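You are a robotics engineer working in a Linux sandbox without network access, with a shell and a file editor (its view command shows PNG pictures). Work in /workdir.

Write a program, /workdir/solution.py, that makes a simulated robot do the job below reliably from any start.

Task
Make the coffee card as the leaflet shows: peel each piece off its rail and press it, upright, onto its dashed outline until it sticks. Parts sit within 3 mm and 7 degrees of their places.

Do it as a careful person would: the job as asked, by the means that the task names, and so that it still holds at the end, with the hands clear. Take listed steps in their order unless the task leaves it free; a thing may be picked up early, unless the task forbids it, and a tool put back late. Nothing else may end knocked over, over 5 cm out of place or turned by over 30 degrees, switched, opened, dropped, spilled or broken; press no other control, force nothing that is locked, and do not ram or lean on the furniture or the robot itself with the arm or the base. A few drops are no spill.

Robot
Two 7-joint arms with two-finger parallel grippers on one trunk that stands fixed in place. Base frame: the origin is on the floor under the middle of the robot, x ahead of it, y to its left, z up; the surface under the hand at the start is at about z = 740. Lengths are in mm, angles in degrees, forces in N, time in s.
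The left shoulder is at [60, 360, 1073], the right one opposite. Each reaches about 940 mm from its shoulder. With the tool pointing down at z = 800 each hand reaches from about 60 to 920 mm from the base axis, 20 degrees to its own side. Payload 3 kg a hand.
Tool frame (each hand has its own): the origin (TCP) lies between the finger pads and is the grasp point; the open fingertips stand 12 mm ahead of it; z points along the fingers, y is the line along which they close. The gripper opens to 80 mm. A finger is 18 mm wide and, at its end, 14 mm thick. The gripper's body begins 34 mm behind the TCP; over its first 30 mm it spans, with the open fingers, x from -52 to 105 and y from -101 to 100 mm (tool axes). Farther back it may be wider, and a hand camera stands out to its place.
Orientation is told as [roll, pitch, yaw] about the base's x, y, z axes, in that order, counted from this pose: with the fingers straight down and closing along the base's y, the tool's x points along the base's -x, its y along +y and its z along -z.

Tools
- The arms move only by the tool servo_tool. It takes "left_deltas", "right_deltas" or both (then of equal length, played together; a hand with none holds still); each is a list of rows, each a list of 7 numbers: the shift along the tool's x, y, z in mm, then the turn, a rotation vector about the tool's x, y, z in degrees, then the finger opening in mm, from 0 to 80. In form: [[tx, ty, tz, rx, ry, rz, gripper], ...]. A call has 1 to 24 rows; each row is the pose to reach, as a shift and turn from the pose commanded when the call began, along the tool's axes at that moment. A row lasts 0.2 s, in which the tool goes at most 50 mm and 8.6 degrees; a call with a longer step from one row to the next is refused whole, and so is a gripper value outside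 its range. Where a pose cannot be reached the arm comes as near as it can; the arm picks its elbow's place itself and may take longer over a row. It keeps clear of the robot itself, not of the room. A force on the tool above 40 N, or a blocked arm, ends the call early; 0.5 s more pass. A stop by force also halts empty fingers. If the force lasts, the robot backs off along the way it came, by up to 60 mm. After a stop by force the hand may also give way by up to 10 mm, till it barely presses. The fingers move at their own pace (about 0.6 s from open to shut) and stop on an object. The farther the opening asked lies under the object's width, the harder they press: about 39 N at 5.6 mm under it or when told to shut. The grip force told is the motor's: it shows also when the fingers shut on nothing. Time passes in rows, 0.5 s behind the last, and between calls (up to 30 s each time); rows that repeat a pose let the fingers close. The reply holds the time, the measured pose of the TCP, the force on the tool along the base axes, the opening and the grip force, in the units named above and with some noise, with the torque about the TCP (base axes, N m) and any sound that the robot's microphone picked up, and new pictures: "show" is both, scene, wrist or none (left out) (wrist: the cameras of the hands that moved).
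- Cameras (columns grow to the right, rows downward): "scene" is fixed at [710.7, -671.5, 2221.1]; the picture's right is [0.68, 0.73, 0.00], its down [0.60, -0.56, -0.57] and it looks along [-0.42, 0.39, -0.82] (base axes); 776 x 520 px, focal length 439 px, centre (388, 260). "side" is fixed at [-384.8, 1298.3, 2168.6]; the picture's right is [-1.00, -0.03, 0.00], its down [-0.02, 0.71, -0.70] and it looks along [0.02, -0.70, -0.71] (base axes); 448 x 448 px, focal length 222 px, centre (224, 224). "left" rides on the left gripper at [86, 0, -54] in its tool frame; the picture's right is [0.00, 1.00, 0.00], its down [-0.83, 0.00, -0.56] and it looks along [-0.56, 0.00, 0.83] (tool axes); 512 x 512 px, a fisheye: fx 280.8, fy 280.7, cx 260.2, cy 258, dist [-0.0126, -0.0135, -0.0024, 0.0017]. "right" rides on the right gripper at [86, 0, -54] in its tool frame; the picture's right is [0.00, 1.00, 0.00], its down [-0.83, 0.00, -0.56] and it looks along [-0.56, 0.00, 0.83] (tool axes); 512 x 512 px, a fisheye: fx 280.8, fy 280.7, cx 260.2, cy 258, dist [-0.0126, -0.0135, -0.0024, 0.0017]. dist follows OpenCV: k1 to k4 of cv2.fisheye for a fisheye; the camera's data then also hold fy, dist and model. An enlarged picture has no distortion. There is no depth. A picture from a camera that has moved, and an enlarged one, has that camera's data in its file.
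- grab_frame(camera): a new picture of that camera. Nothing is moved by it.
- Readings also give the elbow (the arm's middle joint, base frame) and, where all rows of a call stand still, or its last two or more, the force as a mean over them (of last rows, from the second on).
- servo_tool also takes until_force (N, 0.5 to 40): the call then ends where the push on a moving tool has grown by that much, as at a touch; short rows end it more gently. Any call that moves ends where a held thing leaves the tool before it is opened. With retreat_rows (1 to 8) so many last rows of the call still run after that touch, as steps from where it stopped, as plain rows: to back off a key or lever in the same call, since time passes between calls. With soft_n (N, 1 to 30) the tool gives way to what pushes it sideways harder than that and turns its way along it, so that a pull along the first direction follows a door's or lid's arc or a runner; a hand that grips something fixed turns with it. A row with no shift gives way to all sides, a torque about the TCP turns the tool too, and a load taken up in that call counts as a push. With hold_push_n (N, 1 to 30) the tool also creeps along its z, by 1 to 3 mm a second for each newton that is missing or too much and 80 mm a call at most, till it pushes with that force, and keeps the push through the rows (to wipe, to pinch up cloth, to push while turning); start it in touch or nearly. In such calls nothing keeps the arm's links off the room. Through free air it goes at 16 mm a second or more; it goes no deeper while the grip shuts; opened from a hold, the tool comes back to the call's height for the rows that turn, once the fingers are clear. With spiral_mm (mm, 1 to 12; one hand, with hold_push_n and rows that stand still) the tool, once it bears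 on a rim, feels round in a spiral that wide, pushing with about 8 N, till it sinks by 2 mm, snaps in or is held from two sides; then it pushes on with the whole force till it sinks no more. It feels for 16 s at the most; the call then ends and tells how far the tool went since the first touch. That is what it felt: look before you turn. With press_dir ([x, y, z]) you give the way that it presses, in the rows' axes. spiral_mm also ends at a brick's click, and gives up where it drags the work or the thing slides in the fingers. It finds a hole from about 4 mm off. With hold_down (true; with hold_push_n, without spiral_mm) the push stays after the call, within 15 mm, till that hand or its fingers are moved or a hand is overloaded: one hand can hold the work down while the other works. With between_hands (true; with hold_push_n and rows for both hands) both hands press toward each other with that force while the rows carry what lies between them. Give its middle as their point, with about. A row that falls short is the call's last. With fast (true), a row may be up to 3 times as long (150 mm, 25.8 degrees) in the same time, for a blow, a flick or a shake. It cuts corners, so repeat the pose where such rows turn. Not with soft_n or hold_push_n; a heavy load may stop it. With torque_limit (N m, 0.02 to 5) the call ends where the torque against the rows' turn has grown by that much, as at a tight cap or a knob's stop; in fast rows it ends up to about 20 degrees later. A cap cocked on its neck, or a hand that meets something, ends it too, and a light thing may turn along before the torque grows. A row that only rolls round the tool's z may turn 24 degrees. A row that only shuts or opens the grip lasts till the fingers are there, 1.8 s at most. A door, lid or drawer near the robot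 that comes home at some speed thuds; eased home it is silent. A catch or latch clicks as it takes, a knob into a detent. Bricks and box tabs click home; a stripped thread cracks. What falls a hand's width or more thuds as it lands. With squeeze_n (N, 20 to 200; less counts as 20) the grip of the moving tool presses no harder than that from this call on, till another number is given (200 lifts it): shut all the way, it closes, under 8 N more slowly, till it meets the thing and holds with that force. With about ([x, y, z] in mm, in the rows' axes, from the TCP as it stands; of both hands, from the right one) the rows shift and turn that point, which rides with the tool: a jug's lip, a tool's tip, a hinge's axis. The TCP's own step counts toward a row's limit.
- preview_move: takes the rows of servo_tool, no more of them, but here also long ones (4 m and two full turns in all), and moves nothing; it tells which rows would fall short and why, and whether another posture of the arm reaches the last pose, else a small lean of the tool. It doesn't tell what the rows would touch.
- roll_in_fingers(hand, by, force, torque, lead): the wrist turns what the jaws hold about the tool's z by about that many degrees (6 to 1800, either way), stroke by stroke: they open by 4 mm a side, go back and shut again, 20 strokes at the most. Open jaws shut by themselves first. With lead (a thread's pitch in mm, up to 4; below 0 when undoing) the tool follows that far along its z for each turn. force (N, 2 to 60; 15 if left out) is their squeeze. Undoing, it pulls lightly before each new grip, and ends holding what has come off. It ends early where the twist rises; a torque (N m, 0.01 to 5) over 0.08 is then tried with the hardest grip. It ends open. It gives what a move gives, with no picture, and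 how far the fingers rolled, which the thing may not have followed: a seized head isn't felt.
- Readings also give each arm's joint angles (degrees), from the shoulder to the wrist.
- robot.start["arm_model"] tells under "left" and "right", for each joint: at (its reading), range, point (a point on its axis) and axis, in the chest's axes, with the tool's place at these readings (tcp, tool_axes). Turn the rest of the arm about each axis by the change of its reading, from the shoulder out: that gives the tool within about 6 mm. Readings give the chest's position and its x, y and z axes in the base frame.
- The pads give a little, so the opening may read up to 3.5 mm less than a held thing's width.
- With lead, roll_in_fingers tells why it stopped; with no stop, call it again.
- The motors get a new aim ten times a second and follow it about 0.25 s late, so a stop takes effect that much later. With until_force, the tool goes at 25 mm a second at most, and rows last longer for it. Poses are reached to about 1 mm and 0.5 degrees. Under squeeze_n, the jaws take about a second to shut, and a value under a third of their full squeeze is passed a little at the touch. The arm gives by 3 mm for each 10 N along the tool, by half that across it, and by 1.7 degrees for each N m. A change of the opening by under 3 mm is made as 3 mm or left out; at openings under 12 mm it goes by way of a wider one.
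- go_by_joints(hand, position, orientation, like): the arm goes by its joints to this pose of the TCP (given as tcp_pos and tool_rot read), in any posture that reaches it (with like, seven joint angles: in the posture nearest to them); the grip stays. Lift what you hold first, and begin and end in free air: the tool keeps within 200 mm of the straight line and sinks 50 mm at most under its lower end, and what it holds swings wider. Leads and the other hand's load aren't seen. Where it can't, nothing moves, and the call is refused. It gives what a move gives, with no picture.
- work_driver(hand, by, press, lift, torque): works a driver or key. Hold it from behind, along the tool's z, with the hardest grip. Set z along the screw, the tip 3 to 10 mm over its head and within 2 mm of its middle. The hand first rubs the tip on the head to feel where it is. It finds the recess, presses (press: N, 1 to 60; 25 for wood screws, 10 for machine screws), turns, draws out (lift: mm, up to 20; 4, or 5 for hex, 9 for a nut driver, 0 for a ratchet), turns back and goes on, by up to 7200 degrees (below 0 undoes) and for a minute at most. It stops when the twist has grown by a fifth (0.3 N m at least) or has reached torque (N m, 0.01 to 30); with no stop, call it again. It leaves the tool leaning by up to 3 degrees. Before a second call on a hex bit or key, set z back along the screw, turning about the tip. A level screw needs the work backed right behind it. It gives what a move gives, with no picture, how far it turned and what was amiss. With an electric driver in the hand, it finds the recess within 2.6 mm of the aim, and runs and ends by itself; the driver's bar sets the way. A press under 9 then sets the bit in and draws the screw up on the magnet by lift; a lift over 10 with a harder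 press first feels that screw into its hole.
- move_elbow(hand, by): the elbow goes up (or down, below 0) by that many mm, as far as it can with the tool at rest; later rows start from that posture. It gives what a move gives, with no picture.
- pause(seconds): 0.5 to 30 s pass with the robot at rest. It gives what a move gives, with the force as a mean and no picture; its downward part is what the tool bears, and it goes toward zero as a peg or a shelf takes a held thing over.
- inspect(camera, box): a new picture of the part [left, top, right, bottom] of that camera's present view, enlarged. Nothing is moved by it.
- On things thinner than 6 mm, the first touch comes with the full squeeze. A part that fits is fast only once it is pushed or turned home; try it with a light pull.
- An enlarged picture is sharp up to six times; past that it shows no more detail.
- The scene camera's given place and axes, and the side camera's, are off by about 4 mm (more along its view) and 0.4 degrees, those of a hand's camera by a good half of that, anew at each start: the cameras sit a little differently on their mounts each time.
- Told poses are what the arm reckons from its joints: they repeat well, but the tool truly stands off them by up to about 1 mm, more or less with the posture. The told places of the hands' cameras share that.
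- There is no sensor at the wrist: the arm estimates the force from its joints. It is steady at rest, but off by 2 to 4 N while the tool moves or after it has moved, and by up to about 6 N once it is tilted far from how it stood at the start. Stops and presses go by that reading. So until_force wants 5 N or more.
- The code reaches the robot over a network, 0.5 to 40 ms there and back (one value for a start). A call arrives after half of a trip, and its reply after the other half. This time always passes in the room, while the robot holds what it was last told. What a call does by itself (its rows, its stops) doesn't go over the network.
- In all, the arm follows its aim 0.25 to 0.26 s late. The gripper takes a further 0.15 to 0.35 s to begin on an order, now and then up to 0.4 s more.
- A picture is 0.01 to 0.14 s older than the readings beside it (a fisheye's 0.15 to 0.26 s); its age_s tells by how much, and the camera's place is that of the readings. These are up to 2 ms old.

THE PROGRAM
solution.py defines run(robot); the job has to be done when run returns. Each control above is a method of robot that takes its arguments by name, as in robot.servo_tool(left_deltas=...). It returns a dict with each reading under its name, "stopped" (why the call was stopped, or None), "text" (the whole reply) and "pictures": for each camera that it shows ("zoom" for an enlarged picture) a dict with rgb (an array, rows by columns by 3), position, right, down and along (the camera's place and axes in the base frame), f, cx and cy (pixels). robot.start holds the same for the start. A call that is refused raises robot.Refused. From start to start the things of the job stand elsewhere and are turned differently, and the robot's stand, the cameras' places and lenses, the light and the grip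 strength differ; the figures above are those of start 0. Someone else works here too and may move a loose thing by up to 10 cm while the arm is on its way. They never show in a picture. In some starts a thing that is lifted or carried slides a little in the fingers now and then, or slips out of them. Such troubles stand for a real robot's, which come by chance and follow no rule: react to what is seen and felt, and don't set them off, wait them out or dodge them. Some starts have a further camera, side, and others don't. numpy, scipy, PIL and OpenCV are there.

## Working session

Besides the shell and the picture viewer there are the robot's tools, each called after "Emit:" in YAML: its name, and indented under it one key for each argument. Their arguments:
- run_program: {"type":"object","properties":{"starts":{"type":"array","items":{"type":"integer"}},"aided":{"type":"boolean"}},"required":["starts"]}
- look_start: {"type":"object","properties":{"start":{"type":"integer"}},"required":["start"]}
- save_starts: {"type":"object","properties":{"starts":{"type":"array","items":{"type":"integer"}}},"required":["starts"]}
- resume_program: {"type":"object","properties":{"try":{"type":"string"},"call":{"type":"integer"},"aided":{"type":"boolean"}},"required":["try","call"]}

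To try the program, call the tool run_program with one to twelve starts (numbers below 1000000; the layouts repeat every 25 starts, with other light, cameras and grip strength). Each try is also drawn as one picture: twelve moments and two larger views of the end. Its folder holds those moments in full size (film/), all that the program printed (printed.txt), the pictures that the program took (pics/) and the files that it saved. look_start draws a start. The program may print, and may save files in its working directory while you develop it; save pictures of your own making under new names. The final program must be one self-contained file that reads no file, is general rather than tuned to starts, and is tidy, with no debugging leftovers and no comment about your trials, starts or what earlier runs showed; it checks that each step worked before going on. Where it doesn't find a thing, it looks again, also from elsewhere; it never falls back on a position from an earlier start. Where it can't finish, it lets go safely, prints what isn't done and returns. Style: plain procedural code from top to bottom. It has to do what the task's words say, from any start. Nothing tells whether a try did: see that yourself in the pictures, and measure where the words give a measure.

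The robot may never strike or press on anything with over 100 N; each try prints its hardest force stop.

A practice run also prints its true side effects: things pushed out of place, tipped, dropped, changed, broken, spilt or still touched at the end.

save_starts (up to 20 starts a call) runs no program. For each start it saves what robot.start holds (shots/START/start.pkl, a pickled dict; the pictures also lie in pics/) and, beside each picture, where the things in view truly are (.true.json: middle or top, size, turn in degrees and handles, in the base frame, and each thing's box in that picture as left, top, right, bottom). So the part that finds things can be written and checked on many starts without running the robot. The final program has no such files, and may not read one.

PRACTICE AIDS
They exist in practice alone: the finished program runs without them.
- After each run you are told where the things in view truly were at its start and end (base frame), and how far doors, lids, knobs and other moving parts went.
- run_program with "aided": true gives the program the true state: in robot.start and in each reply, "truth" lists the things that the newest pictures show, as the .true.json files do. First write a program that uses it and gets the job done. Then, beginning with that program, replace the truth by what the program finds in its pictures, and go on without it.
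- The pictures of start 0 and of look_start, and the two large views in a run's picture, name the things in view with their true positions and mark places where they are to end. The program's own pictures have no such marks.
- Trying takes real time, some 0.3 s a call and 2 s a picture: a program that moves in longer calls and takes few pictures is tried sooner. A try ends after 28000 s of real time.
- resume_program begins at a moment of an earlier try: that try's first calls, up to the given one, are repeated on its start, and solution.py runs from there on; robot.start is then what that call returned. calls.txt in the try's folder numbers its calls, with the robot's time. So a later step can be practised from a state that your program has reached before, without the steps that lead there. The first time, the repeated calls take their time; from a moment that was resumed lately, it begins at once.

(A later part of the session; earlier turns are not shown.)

```bash
cd /workdir && cat src/job.py
```

```text
# ---------------------------------------------------------------- the job

def overlook(job, hand):
    """Brings the hand's camera high over the board, trying from several places. False if the board isn't seen."""
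    for elsewhere in ([0, 0], [0, 200], [0, -200], [-100, 0]):
        middle = job.board[:2] + elsewhere
        for _ in range(2):
            travel(job, hand, np.array([min(middle[0], 750) - 20, middle[1], job.mat + 310, 0]), 0.0)
            board, whole = find_board(take_picture(job, hand), job.mat)
            if board is None:
                break
            if whole and np.linalg.norm(board[:2] - middle) < 70:
                job.board = board
                return True
            middle = board[:2]
    return False


def survey(job, hand):
    """Looks over the whole board for the card and for every piece that isn't stuck on yet. False without the card."""
    if not overlook(job, hand):
        return False
    pictures = [take_picture(job, hand, corners(compose(job.board, np.r_[BOARD * [u, v], 0, 0]), BOARD / [5.6, 3.6]))
                for u in (0, -1 / 3, 1 / 3) for v in (-1 / 4, 1 / 4)]
    for reach, swing, least in ((40, 3, SURE_FIT), (110, 15, GOOD_FIT)):
        score, card = fit(pictures, job.card, raised(job.board, 1), reach, swing, depth=6, count=2)[0]
        if score > least:
            job.card_pose = brought_to(pictures[0], card, job.mat + 1)
            names = {piece.name for piece in job.pieces if not piece.stuck}
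            job.loose = {name: find_loose(job, pictures, name) for name in names}
            return True
    return False


def find_loose(job, pictures, name):
    """The poses of the loose pieces of one kind: upright as on their rails or, failing that, turned any way."""
    same = [piece for piece in job.pieces if piece.name == name]
    taken = [pose_on_card(job, piece) for piece in same if piece.stuck]
    piece, poses = same[-1], []
    guess = raised(job.board, RAIL_HEIGHT + piece.kind.thickness)
    for swing, depth, least in ((3, 2.5, SURE_FIT), (20, 8, SURE_FIT), (piece.kind.swing, 8, GOOD_FIT)):
        if len(taken + poses) < len(same):
            for pose in find(pictures, piece, guess, BOARD / 2, swing, depth, len(same) + 6, least):
                pose = brought_to(pictures[0], pose, guess[2])
                if all(np.linalg.norm((pose - other)[:2]) > 12 for other in taken + poses):
                    poses.append(pose)
    return poses[:len(same) - len(taken)]


def choose(job, piece):
    """Which loose piece to take for this outline, one astray on the card first, and by which hand, yaw and lean."""
    place = pose_on_card(job, piece)
    ways = [(not over_card(job, pose), cost, index, hand, yaw, lean)
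            for index, pose in enumerate(job.loose.get(piece.name, ()))
            for cost, hand, yaw, lean in ways_to_hold(job, [pose, place], piece.kind.across)]
    return min(ways)[2:] if ways else None


def holding(job, hand, width):
    return abs(job.reading[hand + "_finger_gap"] - width + 0.5) < 2.5 and job.reading[hand + "_grip_force"] > 5


def hover(job, hand, pose, yaw, lean, width):
    """Brings the open fingers over a piece, ready to take it."""
    job.opening[hand] = width + 6
    return travel(job, hand, at_height(pose + [0, 0, 0, yaw], job.mat + RAIL_HEIGHT + HOVER), lean)


def pick_up(job, piece, pose, hand, yaw, width):
    """Pinches the piece by its edges and peels it off. Gives its pose relative to the hand, or None."""
    thickness, grasp, lean = piece.kind.thickness, np.array([0, 0, 0, yaw]), job.lean[hand]
    picture = take_picture(job, hand, corners(pose, piece.kind.half + 15))
    fits = find([picture], piece, at_height(pose, job.mat + 5 + thickness), 14, 8, depth=6)
    if not fits:
        return None
    on_rail = fits[0][2] - thickness - job.mat > RAIL_HEIGHT / 2 and not over_card(job, fits[0])
    pose = brought_to(picture, fits[0], job.mat + (RAIL_HEIGHT if on_rail else 3) + thickness)

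    # The fingertips feel for what the piece lies on; where they straddle its rail, they find the mat.
    move(job, hand, raised(compose(pose, grasp), 10), step=12.0, rest=0)
    move_to_height(job, hand, pose[2] + 2 + sag(lean), step=5.0, rest=0, until_force=8)
    if not touch_down(job, hand, job.mat - 6):
        return None
    touch = hand_pose(job, hand)[2]
    if on_rail and touch - sag(lean) > job.mat + RAIL_HEIGHT / 2:
        bottom = touch - sag(lean, RAIL_WIDTH)
    else:
        bottom = touch - sag(lean) + RAIL_HEIGHT * on_rail
    if on_rail and abs(bottom - RAIL_HEIGHT - job.mat) < 1.8:
        job.mat = job.mat_felt[hand] = bottom - RAIL_HEIGHT
    pose = brought_to(picture, fits[0], bottom + thickness)

    move(job, hand, at_height(compose(pose, grasp), max(bottom - 0.5, touch + 0.2)), step=4.0, rest=0)
    set_fingers(job, hand, width + 2)
    set_fingers(job, hand, width - 2)
    held = relative(hand_pose(job, hand), pose)
    if not holding(job, hand, width):
        return None
    move_to_height(job, hand, bottom + 4, step=1.5, rest=0)
    move_to_height(job, hand, job.mat + RAIL_HEIGHT + HOVER, step=8.0, rest=0)
    return held if holding(job, hand, width) else None


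def picture_of_outline(job, hand, piece, pose):
    """A picture of the piece at that pose and of the parent around its outline."""
    limit = piece.parent.kind.half + 8
    around = (piece.slot[:2] + np.array(rectangle(*piece.kind.half + 45))).clip(-limit, limit)
    return take_picture(job, hand, np.vstack([on_face(pose_on_card(job, piece.parent), around),
                                              corners(pose, piece.kind.half + 6)]))


def find_parent(job, picture, piece, leave_out=None):
    """Finds what the piece goes on, and with it where the card lies now. False if it isn't seen."""
    guess = pose_on_card(job, piece.parent)
    parent = track(picture, piece.parent, guess, 3, GOOD_FIT, leave_out)
    if parent is not None:
        job.card_pose = compose(parent, relative(guess, job.card_pose))
    return parent is not None


def find_held(job, picture, piece, hand, held):
    """The piece's pose relative to the hand, as it may have slid. Marks what the piece hides in the picture."""
    tips = hand_pose(job, hand)
    pose = track(picture, piece, compose(tips, held), 12, FAIR_FIT)
    held = held if pose is None else relative(tips, pose)
    picture["blind"].append((raised(compose(tips, held), -1.5), -piece.kind.half - 3, piece.kind.half + 3))
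    return held


def under_fingers(piece):
    """What the fingertips come down over when the piece is laid down: its parent and any close neighbours."""
    footprint = np.where([axis == piece.kind.across[0] for axis in "uv"], piece.kind.half + TIP_WIDTH, TIP_WIDTH / 2)
    return [piece.parent] + [other for other in piece.parent.children if other.stuck
                             and (np.abs(other.slot - piece.slot)[:2] < footprint + other.kind.half).all()]


def release_pose(job, piece, held, hand):
    """Where the hand has the piece right over its outline, with neither it nor the fingertips quite touching."""
    pose = compose(pose_on_card(job, piece), inverse(held))
    floor = max(pose_on_card(job, other)[2] for other in under_fingers(piece))
    return at_height(pose, max(pose[2], floor + sag(job.lean[hand])) + 0.6)


def line_up(job, piece, held, hand, width):
    """Carries the piece low to its outline and looks at both; for a card that has moved it looks from higher up.

    Gives the piece's pose relative to the hand, or None if it slipped out or was put back for want of the outline.
    """
    origin = hand_pose(job, hand)
    for height in (HOVER, HOVER + 15, 5 * HOVER, HOVER):
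        above = raised(release_pose(job, piece, held, hand), height)
        if piece.parent is job.card:
            # A panel hides much of the card; from over the card's middle, both of its long edges show.
            above[:2] += job.card_pose[:2] - pose_on_card(job, piece)[:2]
        travel(job, hand, above, job.lean[hand], step=25.0)
        if not holding(job, hand, width):
            return None
        if height < 2 * HOVER:
            picture = picture_of_outline(job, hand, piece, compose(hand_pose(job, hand), held))
            held = find_held(job, picture, piece, hand, held)
            if find_parent(job, picture, piece):
                return held
        else:
            picture = take_picture(job, hand)
            find_held(job, picture, piece, hand, held)
            score, card = fit([picture], job.card, pose_on_card(job, job.card), 120, 15, count=5)[0]
            job.card_pose = card if score > GOOD_FIT else job.card_pose
    travel(job, hand, origin, job.lean[hand], step=25.0)
    touch_down(job, hand, job.mat + RAIL_HEIGHT / 2)
    return None


def lay_down(job, piece, held, hand, width):
    """Lowers the piece, makes sure that it hasn't slid in the fingers, and sets it on its outline."""
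    move(job, hand, raised(release_pose(job, piece, held, hand), 14), step=8.0, rest=0)
    for _ in range(3):
        move(job, hand, raised(release_pose(job, piece, held, hand), 3.5), step=4.0, rest=2)
        if not holding(job, hand, width):
            return False
        picture = take_picture(job, hand, corners(compose(hand_pose(job, hand), held), piece.kind.half + 12))
        now = find_held(job, picture, piece, hand, held)
        if close_to(now, held, 1.2, 3):
            break
        held = now
    move(job, hand, release_pose(job, piece, held, hand), step=1.2, rest=0, until_force=5.5)
    return True


def transfer(job, piece, pose, hand, yaw, width):
    """Takes the piece from where it lies to its outline. The fingers end open and clear, whatever happens."""
    held = pick_up(job, piece, pose, hand, yaw, width)
    if held is not None:
        held = line_up(job, piece, held, hand, width)
    laid = held is not None and lay_down(job, piece, held, hand, width)
    set_fingers(job, hand, width + 6)
    move_to_height(job, hand, job.mat + RAIL_HEIGHT + HOVER, step=8.0, rest=2)
    return laid


def check_place(job, piece, hand):
    """Measures how the piece lies on its parent, from a second place if need be. False if either isn't seen."""
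    piece.offset = None
    for _ in range(2):
        picture = picture_of_outline(job, hand, piece, pose_on_card(job, piece))
        if find_parent(job, picture, piece, leave_out=piece):
            for pose in find([picture], piece, pose_on_card(job, piece), 10, 15):
                piece.offset = relative(pose_on_card(job, piece.parent), pose)
                return True
        job.opening[hand] = 80.0
        move(job, hand, compose(hand_pose(job, hand), np.array([0, 0, 15, 0])), step=10.0, rest=3)
    return False


def dab(job, hand, spot, depths):
    """Dabs one spot ever deeper. Gives the height at which it bears a firm press, or None if it doesn't come to one."""
    move(job, hand, raised(spot, 10), step=20.0, rest=0)
    move(job, hand, raised(spot, DAB_LIFT), step=4.0, rest=3)
    idle, height = job.reading[hand + "_ft_force"][2], None

    # A yielding arm slides outward under load; aiming a little inward keeps the fingertips on the spot.
    inward = job.shoulder[hand][:2] - spot[:2]
    inward *= 0.29 / np.linalg.norm(inward)
    for depth in depths:
        row = np.r_[job.aim[hand][1].T @ [*max(depth, 0) * inward, -DAB_LIFT - depth], 0, 0, 0]
        play(job, hand, [row] * 4)
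        if job.reading[hand + "_ft_force"][2] - idle > PRESS_FORCE:
            height = hand_pose(job, hand)[2]
        play(job, hand, [-row] * 2)
        if height is not None:
            break
    move_to_height(job, hand, spot[2] + 10, step=5.0, rest=0)
    return height


def press(job, piece, hand, yaw):
    """Presses the piece on with the low edge of the shut fingertips, a long one at three spots. True if it was felt.

    Glue takes best under a light touch and a firm one may shear it, so light dabs come first and last.
    """
    pose, pressed = pose_on_card(job, piece), True
    set_fingers(job, hand, 0.0)
    for u in (-45, 45, 0) if piece.kind.half[0] > 60 else (0,):
        spot = compose(pose, np.r_[turned([TIP_WIDTH / 2, 0], yaw) + [u, 0], 0, 0])
        ways = [way for way in ways_to_hold(job, [spot], "uv") if way[1:3] == (hand, yaw) and way[3] > 0]
        job.lean[hand] = min(ways, default=[15])[-1]
        spot = compose(spot, np.array([0, 0, sag(job.lean[hand]), yaw]))
        height = dab(job, hand, spot, LIGHT_DABS + FIRM_DABS)
        pressed = pressed and height is not None and height > spot[2] - 1.8
    if pressed:
        dab(job, hand, at_height(spot, height), LIGHT_DABS)
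    job.opening[hand] = min(2 * piece.kind.half.max() + 10, 80.0)
    move(job, hand, compose(pose, np.array([0, 0, HOVER, yaw])), step=20.0, rest=3)
    return pressed


def add_piece(job, piece):
    """Gets one piece onto its outline and sticks it on; where a step fails, looks over the board and tries anew."""
    hand, lies_off = "left", False
    for attempt in range(8):
        way, seen = choose(job, piece), False
        if way:
            index, hand, yaw, lean = way
            pose = job.loose[piece.name].pop(index)
            width = 2 * piece.kind.half[1 if yaw % 180 == 0 else 0]
            there = not lies_off and close_to(pose, pose_on_card(job, piece), 6, 10)
            seen = (hover(job, hand, pose, yaw, lean, width)
                    and (there or transfer(job, piece, pose, hand, yaw, width)) and check_place(job, piece, hand))
        lies_off = seen and not close_to(piece.offset, piece.slot, min(1.9 + 0.3 * attempt, 2.7), 4 + 0.3 * attempt)
        if lies_off:
            job.loose[piece.name].append(pose_on_card(job, piece))
        elif seen and press(job, piece, hand, yaw) and check_place(job, piece, hand):
            piece.stuck = True
            return True
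        else:
            survey(job, hand)
        piece.offset = None
    return False


def run(robot):
    start = robot.start
    card = new_piece("card")
    pieces = []
    for name, onto, u, v in LEAFLET:
        pieces.append(new_piece(name, next(piece for piece in [card, *pieces] if piece.name == onto), (u, v)))
    shoulder = {hand: np.array(start["chest position"])
                + np.array(start["arm_model"][hand]["point"][0]) @ np.array(start["chest axes"]) for hand in SIDES}
    between_hands = (np.array(start["left_tcp_pos"]) + start["right_tcp_pos"]) / 2
    job = SimpleNamespace(robot=robot, reading=start, shoulder=shoulder, card=card, pieces=pieces, card_pose=None,
                          loose={}, mat=TABLE_TOP + BOARD_HEIGHT, board=between_hands + [150, 0, 0], parked=set(),
                          opening=dict.fromkeys(SIDES, 80.0), lean=dict.fromkeys(SIDES, 0.0), mount={}, mount_error={})
    job.aim = {hand: tool(job, hand) for hand in SIDES}
    job.mat_felt = dict.fromkeys(SIDES, job.mat)
    try:
        for hand in SIDES:
            if not calibrate(job, hand):
                park(job, hand)
                calibrate(job, hand)
        if survey(job, "left") or survey(job, "right"):
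            for piece in pieces:
                if not add_piece(job, piece):
                    break
    except robot.Refused as refusal:
        print("The robot refused a move:", refusal)
    for hand in SIDES:
        park(job, hand)
    for piece in pieces:
        if not piece.stuck:
            print(f"Not done: the {piece.name} isn't stuck on the {piece.parent.name}.")
        elif not close_to(piece.offset, piece.slot, 3, 7):
            print(f"Not done: the {piece.name} sticks off its outline.")
```

```bash
cd /workdir && cat src/head.py src/geo.py src/match.py src/arms.py
```

```text
"""Makes the coffee card: peels every piece off its rail and presses it onto its dashed outline."""
from types import SimpleNamespace

import cv2
import numpy as np
from scipy.ndimage import map_coordinates
from scipy.optimize import minimize
from scipy.spatial.transform import Rotation

# ---------------------------------------------------------------- geometry
# A pose is [x, y, z, turn] of a level face; u runs to its right and v to its top.

def turned(points, degrees):
    c, s = np.cos(np.radians(degrees)), np.sin(np.radians(degrees))
    return np.asarray(points, float) @ np.array([[c, s], [-s, c]])


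def wrapped(degrees):
    return (degrees + 180.0) % 360.0 - 180.0


def on_face(pose, points):
    """Points (u, v) of a face, in the frame that its pose is given in."""
    flat = turned(points, pose[3]) + pose[:2]
    return np.concatenate([flat, np.full(flat.shape[:-1] + (1,), pose[2])], -1)


def compose(pose, offset):
    return np.r_[on_face(pose, offset[:2]) + [0, 0, offset[2]], wrapped(pose[3] + offset[3])]


def relative(pose, other):
    return np.r_[turned(other[:2] - pose[:2], -pose[3]), other[2] - pose[2], wrapped(other[3] - pose[3])]


def inverse(offset):
    return relative(offset, np.zeros(4))


def close_to(pose, other, distance, angle):
    return np.linalg.norm((pose - other)[:2]) < distance and abs(wrapped(pose[3] - other[3])) < angle


def sampled(line, inset=0.0):
    """Points half a millimetre apart along a polyline, and the normals to its right."""
    line = np.asarray(line, float).reshape(-1, 2)
    run = np.r_[0, np.cumsum(np.hypot(*np.diff(line, axis=0).T))]
    def at(s):
        return np.c_[np.interp(s, run, line[:, 0]), np.interp(s, run, line[:, 1])]
    s = np.arange(0.25, run[-1], 0.5)
    normals = turned(at(s + 0.4) - at(s - 0.4), -90)
    normals /= np.linalg.norm(normals, axis=1, keepdims=True)
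    return at(s) - inset * normals, normals


def project(picture, points):
    rays = np.asarray(points, float) - picture["position"]
    x, y, z = (rays @ np.asarray(picture[axis]) for axis in ("right", "down", "along"))
    if picture.get("model") == "fisheye":
        radius = np.maximum(np.hypot(x, y), 1e-9)
        angle = np.arctan2(radius, z)
        gain = angle * np.polyval([*picture["dist"][::-1], 1.0], angle ** 2) / radius
    else:
        gain = 1.0 / np.maximum(z, 1e-6)
    return np.stack([picture["cx"] + picture["f"] * x * gain,
                     picture["cy"] + picture.get("fy", picture["f"]) * y * gain], -1)


def seen_at(eye, points, height):
    """Where the sight lines from the eye through the points cross a level plane."""
    rays = points - eye
    return eye[:2] + rays[..., :2] * ((height - eye[2]) / rays[..., 2:])
# ---------------------------------------------------------------- matching edges and dashed lines
# A model is a set of points (u, v, height), each with its normal and two weights: for an edge between
# two colours, and for a drawn line (1 if dark, -1 if light).

def in_sight(picture, points):
    """False for points that the fingers, or the piece in them, hide."""
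    clear = np.ones(points.shape[:-1], bool)
    for pose, low, high in picture.get("blind", ()):
        spot = turned(seen_at(picture["position"], points, pose[2]) - pose[:2], -pose[3])
        clear &= ((spot < low) | (spot > high)).any(-1)
    return clear


def colours_at(pictures, points):
    """The colours of a grid of points, each from the first picture that shows it, and which are shown."""
    colours = np.zeros(points.shape, np.float32)
    shown = np.zeros(points.shape[:-1], bool)
    for picture in pictures:
        pixels = project(picture, points).astype(np.float32)
        fresh = ((pixels > 1) & (pixels < np.array(picture["rgb"].shape[1::-1]) - 2)).all(-1)
        fresh &= in_sight(picture, points) & ~shown
        smooth = cv2.GaussianBlur(picture["rgb"].astype(np.float32), (0, 0), 0.6)
        colours[fresh] = cv2.remap(smooth, pixels, None, cv2.INTER_CUBIC)[fresh].clip(0)
        shown |= fresh
    return colours, shown


def top_view(pictures, pose, half, scale):
    """The pictures laid out flat on a face, at scale pixels a millimetre and half pixels to each side."""
    u, v = np.meshgrid(*(np.arange(-h, h + 1) / scale for h in half))
    return colours_at(pictures, on_face(pose, np.stack([u, v], -1)))


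def edge_field(view, covered, scale):
    """Edges and dark lines as doubled-angle vectors, the contrast around them, and where both hold."""
    width = max(0.3 * scale, 0.7)
    smooth = cv2.GaussianBlur(np.log(view + 30), (0, 0), width)
    du, dv = (cv2.Sobel(smooth, cv2.CV_32F, *order) * (scale / 8) for order in ((1, 0), (0, 1)))
    uu, uv, vv = (cv2.Sobel(smooth.sum(2), cv2.CV_32F, *order) * (scale ** 2 / 20)
                  for order in ((2, 0), (1, 1), (0, 2)))
    slope = np.sqrt((du * du + dv * dv).sum(2)) + 1e-6
    field = np.dstack([(du * du - dv * dv).sum(2) / slope, (2 * du * dv).sum(2) / slope, uu - vv, 2 * uv])
    known = cv2.erode(covered.astype(np.uint8), np.ones((3, 3), np.uint8), iterations=int(3 * width) + 2)
    field *= known[..., None]
    energy = cv2.GaussianBlur((field ** 2).sum(2), (0, 0), 1.5 * width)
    grain = 2 * np.median(energy[known > 0]) if known.any() else 0.0
    return field, np.sqrt(energy + np.float32(grain + 1e-4))[..., None], known[..., None].astype(np.float32)


def values_at(image, pixels):
    return np.stack([map_coordinates(image[..., i], pixels.T[::-1], order=1) for i in range(image.shape[2])], -1)


def spread(limit, step):
    """Evenly spaced values such that all between -limit and limit lie within half a step of one."""
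    count = max(int(np.ceil(2 * limit / step)), 1)
    return (np.arange(count) - (count - 1) / 2) * 2 * limit / count


def match(pictures, model_at, guess, reach, swing, depth, count=1):
    """Fits model_at(pose, eye) to pictures from one eye, within reach (mm), swing (degrees) and depth (mm) of the guess.

    Gives the best few fits as (score, pose); a score near 1 means that all visible edges agree.
    """
    eye = np.asarray(pictures[0]["position"])

    def laid(model, offset):
        points = on_face(compose(guess, offset), model[:, :2]) + model[:, :3] * [0, 0, 1]
        spots = turned(seen_at(eye, points, guess[2]) - guess[:2], -guess[3])
        angle = 2 * (np.arctan2(model[:, 4], model[:, 3]) + np.radians(offset[3]))
        direction = np.c_[np.cos(angle), np.sin(angle)]
        return spots, np.c_[direction * model[:, 5:6], direction * model[:, 6:]]

    def placed(u, v, rise, turn):
        """The offset from the guess of a model that is seen at (u, v) and lies rise higher on that sight line."""
        to_eye = relative(guess, np.r_[eye, 0])[:3] - [u, v, 0]
        return np.r_[np.array([u, v, 0]) + to_eye / to_eye[2] * np.clip(rise, -1.4 * depth, 1.4 * depth), turn]

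    def agreement(field, model, values):
        spots, wanted = laid(model, placed(*values))
        return (values_at(field, spots * scale + half) * wanted).sum(1)

    model = model_at(guess, eye)
    size = np.abs(model[:, :2]).max()
    rise_step, turn_step = 1.4 * (eye[2] - guess[2]) / size, min(5.0, np.degrees(1.4 / size))
    trials = [(rise, turn) for rise in spread(depth, rise_step) for turn in spread(swing, turn_step)]
    layouts = [laid(model, placed(0, 0, *trial)) for trial in trials]
    span = np.ceil(2 * np.max([np.abs(spots).max(0) for spots, _ in layouts], 0)).astype(int) + 4
    slack = np.ceil(2 * np.broadcast_to(reach, 2)).astype(int)
    fine = int(np.clip(450 // (span + slack).max(), 1, 4))
    scale, half = 2 * fine, (span + slack) * fine
    field, contrast, known = edge_field(*top_view(pictures, guess, half, scale), scale)
    level, sharp = field / contrast, field / np.sqrt(contrast)
    rough = np.ascontiguousarray(cv2.GaussianBlur(level, (0, 0), 0.3 * scale)[::fine, ::fine])

    best = np.full(2 * slack[::-1] + 1, -np.inf, np.float32)
    best_trial = np.zeros(best.shape, int)
    for index, (spots, wanted) in enumerate(layouts):
        template = np.zeros((*(2 * span[::-1] + 1), 4), np.float32)
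        np.add.at(template, tuple((np.rint(2 * spots).astype(int) + span).T[::-1]), wanted)
        votes = cv2.matchTemplate(rough, template, cv2.TM_CCORR)
        best_trial[votes > best] = index
        best = np.maximum(best, votes)

    fits = []
    units = np.array([0.4, 0.4, min(rise_step, depth) / 3, turn_step / 3])
    options = dict(initial_simplex=np.eye(5)[:, 1:], xatol=0.05, fatol=0.1)
    for _ in range(count):
        row, column = np.unravel_index(best.argmax(), best.shape)
        values = np.array([(column - slack[0]) / 2, (row - slack[1]) / 2, *trials[best_trial[row, column]]])
        cv2.circle(best, (int(column), int(row)), int(min(20, slack.max() // 2)), -1e9, -1)
        model = model_at(compose(guess, placed(*values)), eye)
        values += units * minimize(lambda k: -agreement(sharp, model, values + k * units).sum(), np.zeros(4),
                                   method="Nelder-Mead", options=options).x
        visible = values_at(known, laid(model, placed(*values))[0] * scale + half).sum()
        score = np.minimum(agreement(level, model, values), 1).sum() / max(visible, min(0.6 * len(model), 250))
        fits.append((score, compose(guess, placed(*values))))
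    return sorted(fits, key=lambda fit: -fit[0])
# ---------------------------------------------------------------- the arms
# A hand's pose is the point between its fingertips and its yaw; lean tips it away from its camera.

def tool_axes(angles):
    return Rotation.from_euler("xyz", angles, degrees=True).as_matrix() @ POINTING_DOWN


def tool(job, hand):
    return np.array(job.reading[hand + "_tcp_pos"], float), tool_axes(job.reading[hand + "_tool_rot"])


def tips_of(position, axes):
    return np.r_[position + TIP * axes[:, 2], np.degrees(np.arctan2(-axes[0, 1], axes[1, 1]))]


def hand_pose(job, hand):
    return tips_of(*tool(job, hand))


def raised(pose, by):
    return pose + [0, 0, by, 0]


def at_height(pose, height):
    return raised(pose, height - pose[2])


def sag(lean, width=TIP_WIDTH):
    """How far the middle of a leaning fingertip stays above a support of that width."""
    return width / 2 * np.sin(np.radians(lean))


def play(job, hand, rows, **options):
    """Runs rows of six numbers; False if the call was stopped."""
    rows = [[*map(float, row), float(job.opening[hand])] for row in rows]
    job.reading = job.robot.servo_tool(**{hand + "_deltas": rows}, **options)
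    return not job.reading["stopped"]


def move(job, hand, pose, step=40.0, rest=1, **options):
    """Goes straight to a pose and stays there for some rows; False if it was stopped or fell short."""
    position, axes = job.aim[hand]
    goal = tool_axes([0, -job.lean[hand], pose[3]])
    way = pose[:3] - TIP * goal[:, 2] - position
    turn = Rotation.from_matrix(axes.T @ goal).as_rotvec(degrees=True)
    count = min(int(max(np.linalg.norm(way) / step, np.linalg.norm(turn) / 8)) + 1, 24 - rest)
    rows = [np.r_[axes.T @ way, turn] * min(k / count, 1) for k in range(1, count + rest + 1)]
    through = play(job, hand, rows, **options)

    # Rows count from the pose last commanded: keep track of it, and let the readings draw out what drifts.
    gone = tool(job, hand)[0] - position
    part = 1.0 if through else np.clip(gone @ way / (way @ way + 1e-9), 0, 1)
    miss = gone - part * way
    if np.linalg.norm(miss[:2]) > 5 + abs(miss[2]) / 3:
        job.aim[hand] = tool(job, hand)
        return False
    job.aim[hand] = (position + part * way + 0.25 * miss * (np.linalg.norm(miss) < 2.5),
                     axes @ Rotation.from_rotvec(part * turn, degrees=True).as_matrix())
    return through


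def move_to_height(job, hand, height, **options):
    """Goes straight up or down."""
    return move(job, hand, at_height(tips_of(*job.aim[hand]), height), **options)


def touch_down(job, hand, height):
    """Goes down gently to that height or until something is touched; True if it touched."""
    return not move_to_height(job, hand, height, step=1.2, rest=0, until_force=5.5)


def set_fingers(job, hand, opening):
    job.opening[hand] = min(opening, 80.0)
    play(job, hand, np.zeros((2, 6)))


def lift_clear(job, hand):
    """Rises straight up to where the fingertips pass over everything on the board."""
    if hand_pose(job, hand)[2] < job.mat + HOVER - 5:
        move_to_height(job, hand, job.mat + HOVER + 5, step=10.0)


def park(job, hand):
    if hand not in job.parked:
        lift_clear(job, hand)
        job.lean[hand] = 0.0
        move(job, hand, np.array([*job.shoulder[hand][:2] + [400, 120 * SIDES[hand]], job.mat + 250, 0]))
        job.parked.add(hand)


def travel(job, hand, pose, lean, step=40.0):
    """Takes a hand to a pose above the board, with the other hand out of the way."""
    for other in SIDES.keys() - {hand}:
        park(job, other)
    job.parked.discard(hand)
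    lift_clear(job, hand)
    job.lean[hand], job.mat = lean, job.mat_felt[hand]
    for _ in range(3):
        if move(job, hand, pose, step, rest=3) and np.linalg.norm((hand_pose(job, hand) - pose)[:3]) < 2:
            return True
        job.aim[hand] = tool(job, hand)
        if job.reading["stopped"]:
            break
    return False


def ways_to_hold(job, poses, across):
    """The ways for one hand to have a piece at all these poses, as (cost, hand, yaw to the piece, lean)."""
    for hand, side in SIDES.items():
        for rank, axis in enumerate(across):
            for yaw in (0, 180) if axis == "v" else (90, -90):
                twist = max(abs(wrapped(pose[3] + yaw + 45 * side)) for pose in poses)
                for lean in (0, 5, 10, 15):
                    back = WRIST * np.sin(np.radians(lean))
                    spare = REACH - max(
                        np.linalg.norm(pose[:2] - turned([back, 0], pose[3] + yaw) - job.shoulder[hand][:2])
                        for pose in poses)
                    cost = lean + 4 * rank + max(twist - 60, 0) / 3 + max(12 - spare, 0) - spare / 100
                    if spare > 0:
                        yield cost, hand, yaw, lean


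# ---------------------------------------------------------------- the hand cameras

def pad_model(eye):
    parts = []
    for outline in (PAD, PAD * [1, -1, 1]):
        for start, end in zip(outline[:-1], outline[1:]):
            along = np.diff(seen_at(eye, np.array([start, end]), 0.0), axis=0)[0]
            count = int(2 * np.linalg.norm(along))
            parts.append(np.c_[np.linspace(start, end, count, endpoint=False),
                               np.tile([*turned(along, 90), 1, 0], (count, 1))])
    return np.vstack(parts)


def calibrate(job, hand):
    """Works out where the hand's camera truly sits, from where it sees the pads of the open fingers."""
    picture = job.robot.grab_frame(camera=hand)["pictures"][hand]
    position, axes = tool(job, hand)
    mount = dict(picture, position=axes.T @ (picture["position"] - position),
                 **{axis: axes.T @ picture[axis] for axis in CAMERA_AXES})
    level = dict(mount, **{key: POINTING_DOWN @ mount[key] for key in ("position", *CAMERA_AXES)})
    score, pads = match([level], lambda pose, eye: pad_model(eye), np.zeros(4), 10, 0, 10)[0]
    job.mount[hand], job.mount_error[hand] = mount, POINTING_DOWN @ pads[:3]
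    return score > GOOD_FIT


def take_picture(job, hand, points=None):
    """A picture from the hand's camera, enlarged around the points if there are any."""
    position, axes = tool(job, hand)
    error = axes @ job.mount_error[hand]
    if points is None:
        picture = job.robot.grab_frame(camera=hand)["pictures"][hand]
    else:
        mount = job.mount[hand]
        pixels = project(dict(mount, position=position + axes @ mount["position"] - error,
                              **{axis: axes @ mount[axis] for axis in CAMERA_AXES}), points)
        size = min(mount["rgb"].shape[:2])
        low, high = pixels.min(0).clip(0, size), pixels.max(0).clip(0, size)
        half = max((high - low).max() / 2, size / 12)
        middle = ((low + high) / 2).clip(half, size - half)
        box = [int(edge) for edge in (*middle - half, *middle + half)]
        picture = job.robot.inspect(camera=hand, box=box)["pictures"]["zoom"]
    tips, gap = hand_pose(job, hand), job.reading[hand + "_finger_gap"] / 2 + 2
    blind = [(tips, (-13, gap), (1e4, 1e4)), (tips, (-13, -1e4), (1e4, -gap)), (tips, (100, -1e4), (1e4, 1e4))]
    return dict(picture, position=picture["position"] - error, blind=blind)


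def corners(pose, half):
    return on_face(pose, rectangle(*half))
```

```bash
cd /workdir && cat src/devtail.py && cat src/blowtail.py && cat rp.py && ls runs | tail -20
```

```text
# ======================= development only
import time as _time
_log = []
_J = [None]
def L(*a):
    t = _J[0].reading.get('clock', 0) if _J[0] else 0
    _log.append('%6.1f ' % t + ' '.join(str(np.round(x, 2).tolist()) if isinstance(x, (np.ndarray, float, np.floating)) else str(x) for x in a))
    open('log.txt', 'a').write(_log[-1] + '\n')
_npic = [0]; _goal = [None]
_match = match
_last = [None]
def match(pictures, model_at, guess, reach, swing, depth, count=1):
    t = _time.process_time(); r = _match(pictures, model_at, guess, reach, swing, depth, count)
    _last[0] = ([round(float(f[0]), 2) for f in r], r[0][1], 'dz', r[0][1][2] - guess[2], 'guess', guess, 't %.1f' % (_time.process_time() - t))
    return r
_fit = fit
def fit(pictures, piece, *a, **k):
    r = _fit(pictures, piece, *a, **k)
    L('    fit', piece.name, 'pic', _npic[0], *_last[0])
    return r
_ll = looks_like
def looks_like(pictures, piece, pose):
    r = _ll(pictures, piece, pose)
    if not r and len(pictures) == 1: L('    colour rejected', piece.name)
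    return r
_fh = find_held
def find_held(job, picture, piece, hand, held):
    r = _fh(job, picture, piece, hand, held)
    L('    held', piece.name, 'pic', _npic[0], 'shift', r - held, 'now', r)
    if not close_to(r, held, 2.5, 5): _ev('SLID(%.1f,%.1f,%.0f)' % tuple(relative(held, r)[[0, 1, 3]]))
    if r is held: _ev('HELD?')
    return r
_take = take_picture
def take_picture(job, hand, points=None):
    p = _take(job, hand, points); _npic[0] += 1
    import pickle
    pickle.dump({k: v for k, v in p.items() if k != 'rgb'}, open('p%03d.pkl' % _npic[0], 'wb'))
    return p
_play = play
def play(job, hand, rows, **o):
    _J[0] = job
    ok = _play(job, hand, rows, **o); r = job.reading
    L('        ', hand[0], len(rows), np.round(hand_pose(job, hand), 1), 'err', np.round(hand_pose(job, hand) - _goal[0], 1) if _goal[0] is not None else '', 'F', r[hand + '_ft_force'], 'gap', r[hand + '_finger_gap'], r[hand + '_grip_force'], (r['stopped'] or '').replace('the force on the tool changed by as much as was asked', 'TOUCH').split('; the commanded')[0][:160], ('SOUND ' + str(r['sound'])) if r.get('sound') else '')
    return ok
_move = move
def move(job, hand, pose, step=40.0, rest=1, **o):
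    _goal[0] = pose; return _move(job, hand, pose, step, rest, **o)
_sum = []
def _wrap(name, show):
    f = globals()[name]
    def g(*a, **k):
        _J[0] = a[0]; L(' ', name, '...'); r = f(*a, **k); L(' ', name, '=>', *show(a, r)); return r
    globals()[name] = g
def _ev(s):
    _sum.append(s); open('sum.txt', 'w').write(' '.join(_sum) + '\n'); return s
_wrap('calibrate', lambda a, r: (r, _last[0][0], a[0].mount_error[a[1]]))
_wrap('survey', lambda a, r: (r, _ev('S' if r else 'S!'), a[0].board, {k: len(v) for k, v in a[0].loose.items()}))
_wrap('choose', lambda a, r: (_ev('\n' + a[1].name + ' ' + (('%s/%d/%d' % (r[1][0], r[2], r[3])) if r else 'NONE')),))
_wrap('pick_up', lambda a, r: (r, 'mat', a[0].mat, _ev('PICKFAIL') if r is None else ''))
_wrap('line_up', lambda a, r: (r, _ev('LINEFAIL') if r is None else ''))
_wrap('lay_down', lambda a, r: (r, _ev('LAYFAIL') if not r else ''))
_wrap('check_place', lambda a, r: (r, _ev('UNSEEN' if not r else '%.1f,%.1f,%.1f' % tuple((a[1].offset - a[1].slot)[[0, 1, 3]]))))
_wrap('press', lambda a, r: (r, _ev('P' if r else 'PRESSFAIL')))
_st = {}
_rp = release_pose
def release_pose(job, piece, held, hand):
    r = _rp(job, piece, held, hand); _st['goal'] = r; _st['slot'] = pose_on_card(job, piece); return r
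_ld = lay_down
def lay_down(job, piece, held, hand, width):
    r = _ld(job, piece, held, hand, width); _st['tips'] = hand_pose(job, hand) if r else None; return r
_cp = check_place
def check_place(job, piece, hand):
    r = _cp(job, piece, hand)
    if r and _st.get('tips') is not None:
        g, t = _st['goal'], _st.pop('tips'); s1, s2, p = _st['slot'], compose(pose_on_card(job, piece.parent), piece.slot), pose_on_card(job, piece)
        T = lambda d: np.round(turned(d[:2], -g[3]) * [-1, 1], 2)
        L('  ERR', piece.name.replace(' ', '_'), hand, round(g[3]), job.lean[hand], 'arm', *T(t - g), 'held', *T(p - compose(t, relative(g, s1))), 'parent', *T(s1 - s2), 'total', *T(p - s2), 'turn', wrapped(p[3] - s2[3]), 'dz', t[2] - g[2])
    return r
_run = run
def run(robot):
    t = _time.time()
    try:
        _run(robot)
        if 'after' in globals(): after(_J[0])
    finally:
        L('END real', _time.time() - t)
        print(' '.join(x.strip() for x in _sum if 'FAIL' in x or 'UNSEEN' in x or 'NONE' in x or x[0] in 'SH'))


def offsets(job, hand='left', which=None):
    out = {}
    for i, p in enumerate(job.pieces):
        if not p.stuck or (which and i not in which): continue
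        keep = p.offset
        ways = [w for w in ways_to_hold(job, [pose_on_card(job, p)], 'v') if w[1:3] == (hand, 0)]
        lean = min(ways, default=[15])[-1]
        job.opening[hand] = 80; travel(job, hand, at_height(pose_on_card(job, p) - [10, 0, 0, 0], job.mat + 38), lean)
        if _cp(job, p, hand): out[i] = p.offset.copy()
        else: p.offset = keep
    return out


def blow(job, speed=50., hand='left'):
    overlook(job, hand); board = job.board
    k = SIDES[hand]; end = compose(board, np.array([-330. * k, 0, 0, 0])); g = np.array([end[0], end[1] + 110 * k, job.mat - 7.5, -90. * k])
    lean = min([w for w in ways_to_hold(job, [g], 'v') if w[1:3] == (hand, 0)], default=[15])[-1]
    job.opening[hand] = 0; travel(job, hand, raised(g, 50), lean); move(job, hand, g, step=12., rest=2)
    move(job, hand, g + [0, -135 * k, 0, 0], step=speed + 18, rest=2, fast=True)
    L('BLOW', hand_pose(job, hand) - g, job.reading['stopped'])
    job.aim[hand] = tool(job, hand); move(job, hand, hand_pose(job, hand) + [0, 15 * k, 0, 0], step=10.); lift_clear(job, hand); move_to_height(job, hand, job.mat + 80)
    job.opening[hand] = 80; old = job.board.copy(); survey(job, hand)
    return job.board - old


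def after(job, which=None):
    if not any(p.stuck for p in job.pieces): return
    a = offsets(job, which=which); moved = blow(job); b = offsets(job, which=which)
    print('board', np.round(moved[:2]), 'slips', ' '.join('%d:%.1f' % (i, np.linalg.norm((a[i] - b[i])[:2])) if i in a and i in b else '%d:?' % i for i, p in enumerate(job.pieces) if p.stuck and (not which or i in which)))
import glob,pickle,json,cv2,numpy as np
from main import *
from dev import sheet
np.set_printoptions(suppress=True,precision=2,linewidth=170)
def rdir(run): return sorted(glob.glob(f'runs/{run}*'), key=len)[0]
_c={}
def pic(run,n):
    d=rdir(run); p=pickle.load(open(f'{d}/p{n:03d}.pkl','rb'))
    if d not in _c: _c[d]=[(f,json.load(open(f))) for f in sorted(glob.glob(d+'/pics/*.json')) if 'true' not in f and '/000_' not in f]
    c=[f for f,j in _c[d] if abs(j['cx']-p['cx'])+abs(j['cy']-p['cy'])+abs(j['f']-p['f'])<.01 and np.abs(np.array(j['along'])-p['along']).max()<1e-5 and abs(j['age_s']-p['age_s'])<1e-6 and np.linalg.norm(np.array(j['position'])-p['position'])<12]
    p['rgb']=cv2.imread(c[0][:-5]+'.png')[:,:,::-1].copy(); return p
def pieces():
    card=new_piece('card'); ps=[]
    for name,onto,u,v in LEAFLET: ps.append(new_piece(name,next(p for p in [card,*ps] if p.name==onto),(u,v)))
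    return card,ps
def overlay(p,piece,pose,half,s,leave_out=None):
    pose=np.array(pose,float); v,sh=top_view([p],pose,(int(half[0]*s),int(half[1]*s)),s); v=v.clip(0,255).astype('uint8')
    m=model_of(piece,pose,p['position'],leave_out)
    P=on_face(pose,m[:,:2])+m[:,:3]*[0,0,1]; q=turned(seen_at(p['position'],P,pose[2])-pose[:2],-pose[3])*s+[int(half[0]*s),int(half[1]*s)]
    for a,k in list(zip(q,m[:,6]))[::2]: cv2.circle(v,(int(round(a[0])),int(round(a[1]))),0,(0,255,255) if k==0 else (255,0,255),-1)
    return np.ascontiguousarray(v[::-1])
057_start18
058_start18
059_start18
060_start18
061_start18
062_start18
063_start19
063_start20
063_start21
063_start22
064_start20
065_start20
066_start25
066_start26
066_start27
066_start28
066_start29
066_start30
066_start31
066_start32
```

```bash
cd /workdir && for s in 25 26 32; do echo == $s; cat runs/066_start$s/sum.txt; tail -20 runs/066_start$s/log.txt; done
```

```text
== 25
S 
white panel l/0/0 -0.3,0.3,-0.0 P -0.4,0.3,-0.1 
tan panel l/0/0 -0.4,-0.3,-0.1 P -0.3,-0.2,-0.1 
yellow cup r/180/0 0.1,0.2,0.2 P 0.1,0.2,0.2 
teal cup r/180/0 0.5,0.1,0.1 P 0.5,0.0,0.1 
red cup l/0/0 0.1,0.4,0.2 P 0.3,0.3,0.1 
banner l/0/0 0.1,-0.1,-0.1 P -0.2,-0.1,0.0 
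oval l/0/0 -1.0,-0.3,-0.3 P -0.9,-0.3,-0.1 
steam l/90/0 0.9,0.0,0.1 P 0.7,-0.0,-0.1 
steam r/90/0 0.0,-1.4,0.6 P 0.1,-1.4,0.5 
steam r/90/0 -0.5,-0.6,0.1 P -0.6,-0.6,0.0 
heart r/180/0 0.8,-0.5,-0.4 P 0.8,-0.5,-1.0 
heart r/180/0 0.4,-0.6,-0.2 P 0.4,-0.6,-0.3 
heart r/180/0 1.6,0.1,-0.6 P 1.6,0.1,-0.8 -1.5,1.0,-0.0 -1.3,0.2,-0.2 0.2,0.2,0.2 0.6,0.1,0.3 0.0,0.3,0.0 0.2,-0.2,0.0 -1.1,-0.3,-0.7 0.9,0.1,0.9 0.1,-1.3,1.1 -0.5,-0.6,0.4 0.7,-0.4,0.2 0.4,-0.6,0.8 1.6,0.1,0.4 S -1.0,1.4,-0.4 -0.2,0.6,-0.6 0.2,0.1,0.2 0.6,0.1,0.1 -0.5,0.2,0.2 0.4,-0.1,-0.0 -1.4,-0.3,-0.2 0.9,0.2,0.8 0.3,-1.3,1.0 -0.4,-0.6,0.4 0.7,-0.5,0.3 0.4,-0.6,0.8 1.6,0.1,0.4
1261.8   check_place => True -0.4,-0.6,0.4
1264.6          l 7 [646.1, 91.9, 789.4, -89.6] err [0.1, 0.6, 0.2, -0.0] F [-1.3, 0.8, 0.6] gap 79.6 0.1  
1264.6   check_place ...
1264.6     fit red cup pic 104 [0.75] [657.28, 90.56, 757.2, -90.06] dz 0.0 guess [656.95, 90.26, 757.2, -89.81] t 0.1
1264.6     fit red cup pic 104 [0.77, 0.39, 0.25] [657.28, 90.56, 757.2, -90.05] dz 0.0 guess [656.95, 90.26, 757.2, -89.81] t 0.3
1264.6     fit heart pic 104 [0.86] [656.33, 91.63, 760.2, -89.77] dz 0.0 guess [656.78, 92.36, 760.2, -90.06] t 0.1
1264.6   check_place => True 0.7,-0.5,0.3
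1266.9          l 6 [645.9, -2.0, 789.3, -89.6] err [0.2, 0.1, 0.1, -0.3] F [-1.7, 1.4, 1.1] gap 79.6 0.1  
1266.9   check_place ...
1266.9     fit teal cup pic 105 [0.78] [656.62, -3.67, 757.2, -89.97] dz 0.0 guess [656.72, -3.46, 757.2, -90.11] t 0.1
1266.9     fit teal cup pic 105 [0.79, 0.22, 0.22] [656.62, -3.67, 757.2, -89.97] dz 0.0 guess [656.72, -3.46, 757.2, -90.11] t 0.2
1266.9     fit heart pic 105 [0.9] [655.54, -2.27, 760.2, -89.2] dz 0.0 guess [656.12, -1.87, 760.2, -89.97] t 0.1
1266.9   check_place => True 0.4,-0.6,0.8
1268.7          l 4 [646.4, -40.0, 788.9, -89.6] err [0.1, -0.1, -0.3, -0.1] F [-1.2, -1.2, 2.4] gap 79.6 0.0  
1268.7   check_place ...
1268.7     fit yellow cup pic 106 [0.78] [656.61, -40.86, 757.2, -89.95] dz 0.0 guess [656.61, -40.16, 757.2, -89.95] t 0.1
1268.7     fit yellow cup pic 106 [0.79, 0.24, 0.19] [656.61, -40.86, 757.2, -89.95] dz 0.0 guess [656.61, -40.16, 757.2, -89.95] t 0.2
1268.7     fit heart pic 106 [0.77] [656.24, -40.64, 760.2, -89.56] dz 0.0 guess [656.11, -39.06, 760.2, -89.95] t 0.1
1268.7   check_place => True 1.6,0.1,0.4
1268.7 END real 1661.44
== 26
S 
white panel l/0/0 0.2,0.4,0.1 P 0.2,0.5,0.0 
tan panel l/0/0 -0.8,-0.3,0.0 P -0.7,-0.6,-0.0 
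yellow cup l/0/0 -0.1,0.1,0.2 P -0.0,-0.0,-0.0 
teal cup l/0/0 0.0,-0.0,0.0 P 0.0,0.0,0.1 
red cup l/0/0 -0.5,0.6,0.2 P -0.2,0.6,0.2 
banner l/0/0 0.1,0.4,0.0 P 0.6,0.4,0.0 
oval l/0/0 -1.3,-0.2,0.5 P -1.0,-0.2,-0.8 
steam l/90/0 0.1,-0.3,0.3 P 0.2,-0.3,0.4 
steam l/90/0 -0.3,-0.2,0.5 P -0.2,-0.2,0.4 
steam l/90/0 -0.2,-0.2,0.7 P -0.5,-0.6,0.6 
heart l/0/0 HELD? -0.7,0.1,0.3 P -0.8,0.0,0.5 
heart r/180/0 0.6,0.0,-1.0 P 0.6,-0.3,-1.3 
heart r/180/0 -0.2,0.0,-1.1 P -0.1,-0.0,-1.1 -0.6,0.3,-0.0 -2.1,-0.9,-0.1 -0.0,-0.0,0.0 0.2,-0.0,0.1 -0.4,0.6,0.1 0.4,0.4,0.0 -1.3,-0.4,0.9 0.2,-0.2,0.4 -0.1,-0.1,0.6 -0.3,-0.5,0.8 -0.8,0.0,0.2 0.6,-0.4,-0.6 -0.2,-0.0,-0.3 S -2.1,0.2,-0.1 -2.2,-0.8,-0.2 0.1,0.1,0.2 0.2,0.0,0.1 -0.4,0.6,0.1 2.0,0.4,-0.0 -1.3,-0.4,0.9 1.9,-0.2,0.3 -0.0,-0.1,0.6 -0.3,-0.4,0.7 -0.8,0.0,0.2 0.6,-0.4,-0.5 -0.2,-0.0,-0.4
1251.5   check_place => True -0.3,-0.4,0.7
1254.3          l 7 [646.8, 193.6, 789.7, -89.5] err [0.1, 0.1, 0.6, -0.2] F [1.1, -0.8, 1.7] gap 80.1 0.1  
1254.3   check_place ...
1254.3     fit red cup pic 105 [0.73] [657.19, 190.76, 757.1, -89.48] dz 0.0 guess [657.19, 190.96, 757.1, -89.47] t 0.1
1254.3     fit red cup pic 105 [0.75, 0.27, 0.19] [657.19, 190.77, 757.1, -89.48] dz 0.0 guess [657.19, 190.96, 757.1, -89.47] t 0.2
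1254.3     fit heart pic 105 [0.88] [656.67, 193.31, 760.1, -89.31] dz 0.0 guess [656.67, 192.56, 760.1, -89.48] t 0.1
1254.3   check_place => True -0.8,0.0,0.2
1256.5          l 6 [646.2, 98.4, 789.4, -90.0] err [-0.3, -0.0, 0.3, -0.0] F [0.2, 1.7, 1.4] gap 80.1 0.1  
1256.5   check_place ...
1256.5     fit teal cup pic 106 [0.78] [657.24, 96.69, 757.1, -89.45] dz 0.0 guess [657.35, 97.29, 757.1, -89.4] t 0.1
1256.5     fit teal cup pic 106 [0.78, 0.22, 0.21] [657.24, 96.69, 757.1, -89.45] dz 0.0 guess [657.35, 97.29, 757.1, -89.4] t 0.2
1256.5     fit heart pic 106 [0.84] [656.37, 97.83, 760.1, -89.92] dz 0.0 guess [656.72, 98.48, 760.1, -89.45] t 0.1
1256.5   check_place => True 0.6,-0.4,-0.5
1258.3          l 4 [646.3, 62.2, 788.6, -89.9] err [-0.7, 0.3, -0.5, -0.2] F [1.5, 0.8, 0.5] gap 80.1 0.1  
1258.3   check_place ...
1258.3     fit yellow cup pic 107 [0.81] [657.5, 59.2, 757.1, -89.48] dz 0.0 guess [657.57, 59.88, 757.1, -89.37] t 0.1
1258.3     fit yellow cup pic 107 [0.83, 0.25, 0.17] [657.5, 59.19, 757.1, -89.49] dz 0.0 guess [657.57, 59.88, 757.1, -89.37] t 0.2
1258.3     fit heart pic 107 [0.9] [656.95, 61.2, 760.1, -89.84] dz 0.0 guess [656.98, 60.99, 760.1, -89.48] t 0.1
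1258.3   check_place => True -0.2,-0.0,-0.4
1258.3 END real 1632.58
== 32
S 
white panel l/0/0 -0.2,0.5,-0.0 P -0.2,0.5,-0.0 
tan panel l/0/0 -0.9,-0.3,-0.0 P -0.8,-0.3,-0.0 
yellow cup l/0/0 -0.3,-0.1,-0.4 P -0.4,-0.2,-0.4 
teal cup l/0/0 SLID(-4.0,-0.3,1) -0.3,-0.3,0.2 P -0.3,-0.3,0.3 
red cup l/0/0 0.5,0.0,0.2 P 1.0,0.1,0.3 
banner l/0/0 -0.6,-0.1,0.1 P -0.8,-0.0,0.1 
oval l/0/0 -1.8,-0.2,-0.2 P -1.3,-0.2,-1.3 
steam l/90/0 0.0,0.3,0.1 P 0.2,0.1,0.1 
steam l/90/0 0.0,-0.8,0.1 P 0.1,-0.8,0.2 
steam l/90/15 -0.2,-0.3,0.7 P -0.1,-0.4,0.7 
heart l/90/15 SLID(0.0,-0.7,12) -0.0,-1.7,0.5 P -0.0,-1.7,0.8 
heart r/90/10 -0.1,0.3,-0.3 P -0.0,0.3,-0.2 
heart r/90/5 -0.0,0.2,-0.9 P -0.0,0.2,-0.9 -1.1,0.7,-0.1 -1.1,-0.2,-0.2 -0.3,-0.1,-0.2 -0.2,-0.2,0.4 1.0,-0.1,0.3 0.9,-0.1,-0.0 -0.9,-0.3,-0.2 1.4,0.4,0.2 0.5,-0.6,0.3 0.2,-0.2,1.2 -0.0,-1.7,1.5 -0.1,0.3,0.4 -0.0,0.3,-0.2 S -0.1,0.5,-0.2 -1.1,-0.5,-0.2 -0.2,-0.0,-0.3 -0.0,-0.2,0.3 1.0,0.1,0.2 0.8,-0.0,-0.0 -0.9,-0.2,-0.3 0.1,0.5,0.1 0.5,-0.7,0.4 0.2,-0.2,1.2 -0.0,-1.7,1.6 -0.1,0.3,0.4 -0.0,0.2,-0.0
1223.1   check_place => True 0.2,-0.2,1.2
1226.0          l 7 [691.7, 193.0, 789.3, -88.2] err [0.3, 0.2, 0.3, -0.2] F [0.7, -2.3, 2.2] gap 80.1 0.1  
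1226.0   check_place ...
1226.0     fit red cup pic 106 [0.74] [703.65, 192.31, 757.01, -89.53] dz 0.0 guess [703.6, 190.98, 757.01, -89.47] t 0.1
1226.0     fit red cup pic 106 [0.75, 0.24, 0.17] [703.65, 192.31, 757.01, -89.53] dz 0.0 guess [703.6, 190.98, 757.01, -89.47] t 0.2
1226.0     fit heart pic 106 [0.91] [701.45, 194.13, 760.01, -87.95] dz 0.0 guess [703.13, 194.1, 760.01, -89.53] t 0.1
1226.0   check_place => True -0.0,-1.7,1.6
1228.1          l 6 [693.6, 102.3, 788.8, -89.0] err [0.1, -0.0, -0.2, 0.1] F [-1.3, -1.0, 0.2] gap 80.1 0.1  
1228.1   check_place ...
1228.1     fit teal cup pic 107 [0.78] [703.7, 99.75, 757.01, -89.39] dz 0.0 guess [703.73, 100.42, 757.01, -89.47] t 0.1
1228.1     fit teal cup pic 107 [0.79, 0.23, 0.22] [703.7, 99.75, 757.01, -89.39] dz 0.0 guess [703.73, 100.42, 757.01, -89.47] t 0.2
1228.1     fit heart pic 107 [0.95] [703.51, 101.61, 760.01, -89.0] dz 0.0 guess [703.18, 101.55, 760.01, -89.39] t 0.1
1228.1   check_place => True -0.1,0.3,0.4
1229.9          l 4 [693.6, 64.8, 788.7, -90.2] err [-0.2, -0.0, -0.3, -0.0] F [-0.4, -0.2, -0.8] gap 80.1 0.0  
1229.9   check_place ...
1229.9     fit yellow cup pic 108 [0.79] [703.9, 62.69, 757.01, -90.04] dz 0.0 guess [704.06, 63.04, 757.01, -90.0] t 0.1
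1229.9     fit yellow cup pic 108 [0.81, 0.24, 0.19] [703.9, 62.69, 757.01, -90.02] dz 0.0 guess [704.06, 63.04, 757.01, -90.0] t 0.2
1229.9     fit heart pic 108 [0.95] [703.64, 64.52, 760.01, -90.07] dz 0.0 guess [703.4, 64.49, 760.01, -90.04] t 0.1
1229.9   check_place => True -0.0,0.2,-0.0
1229.9 END real 1626.31
```

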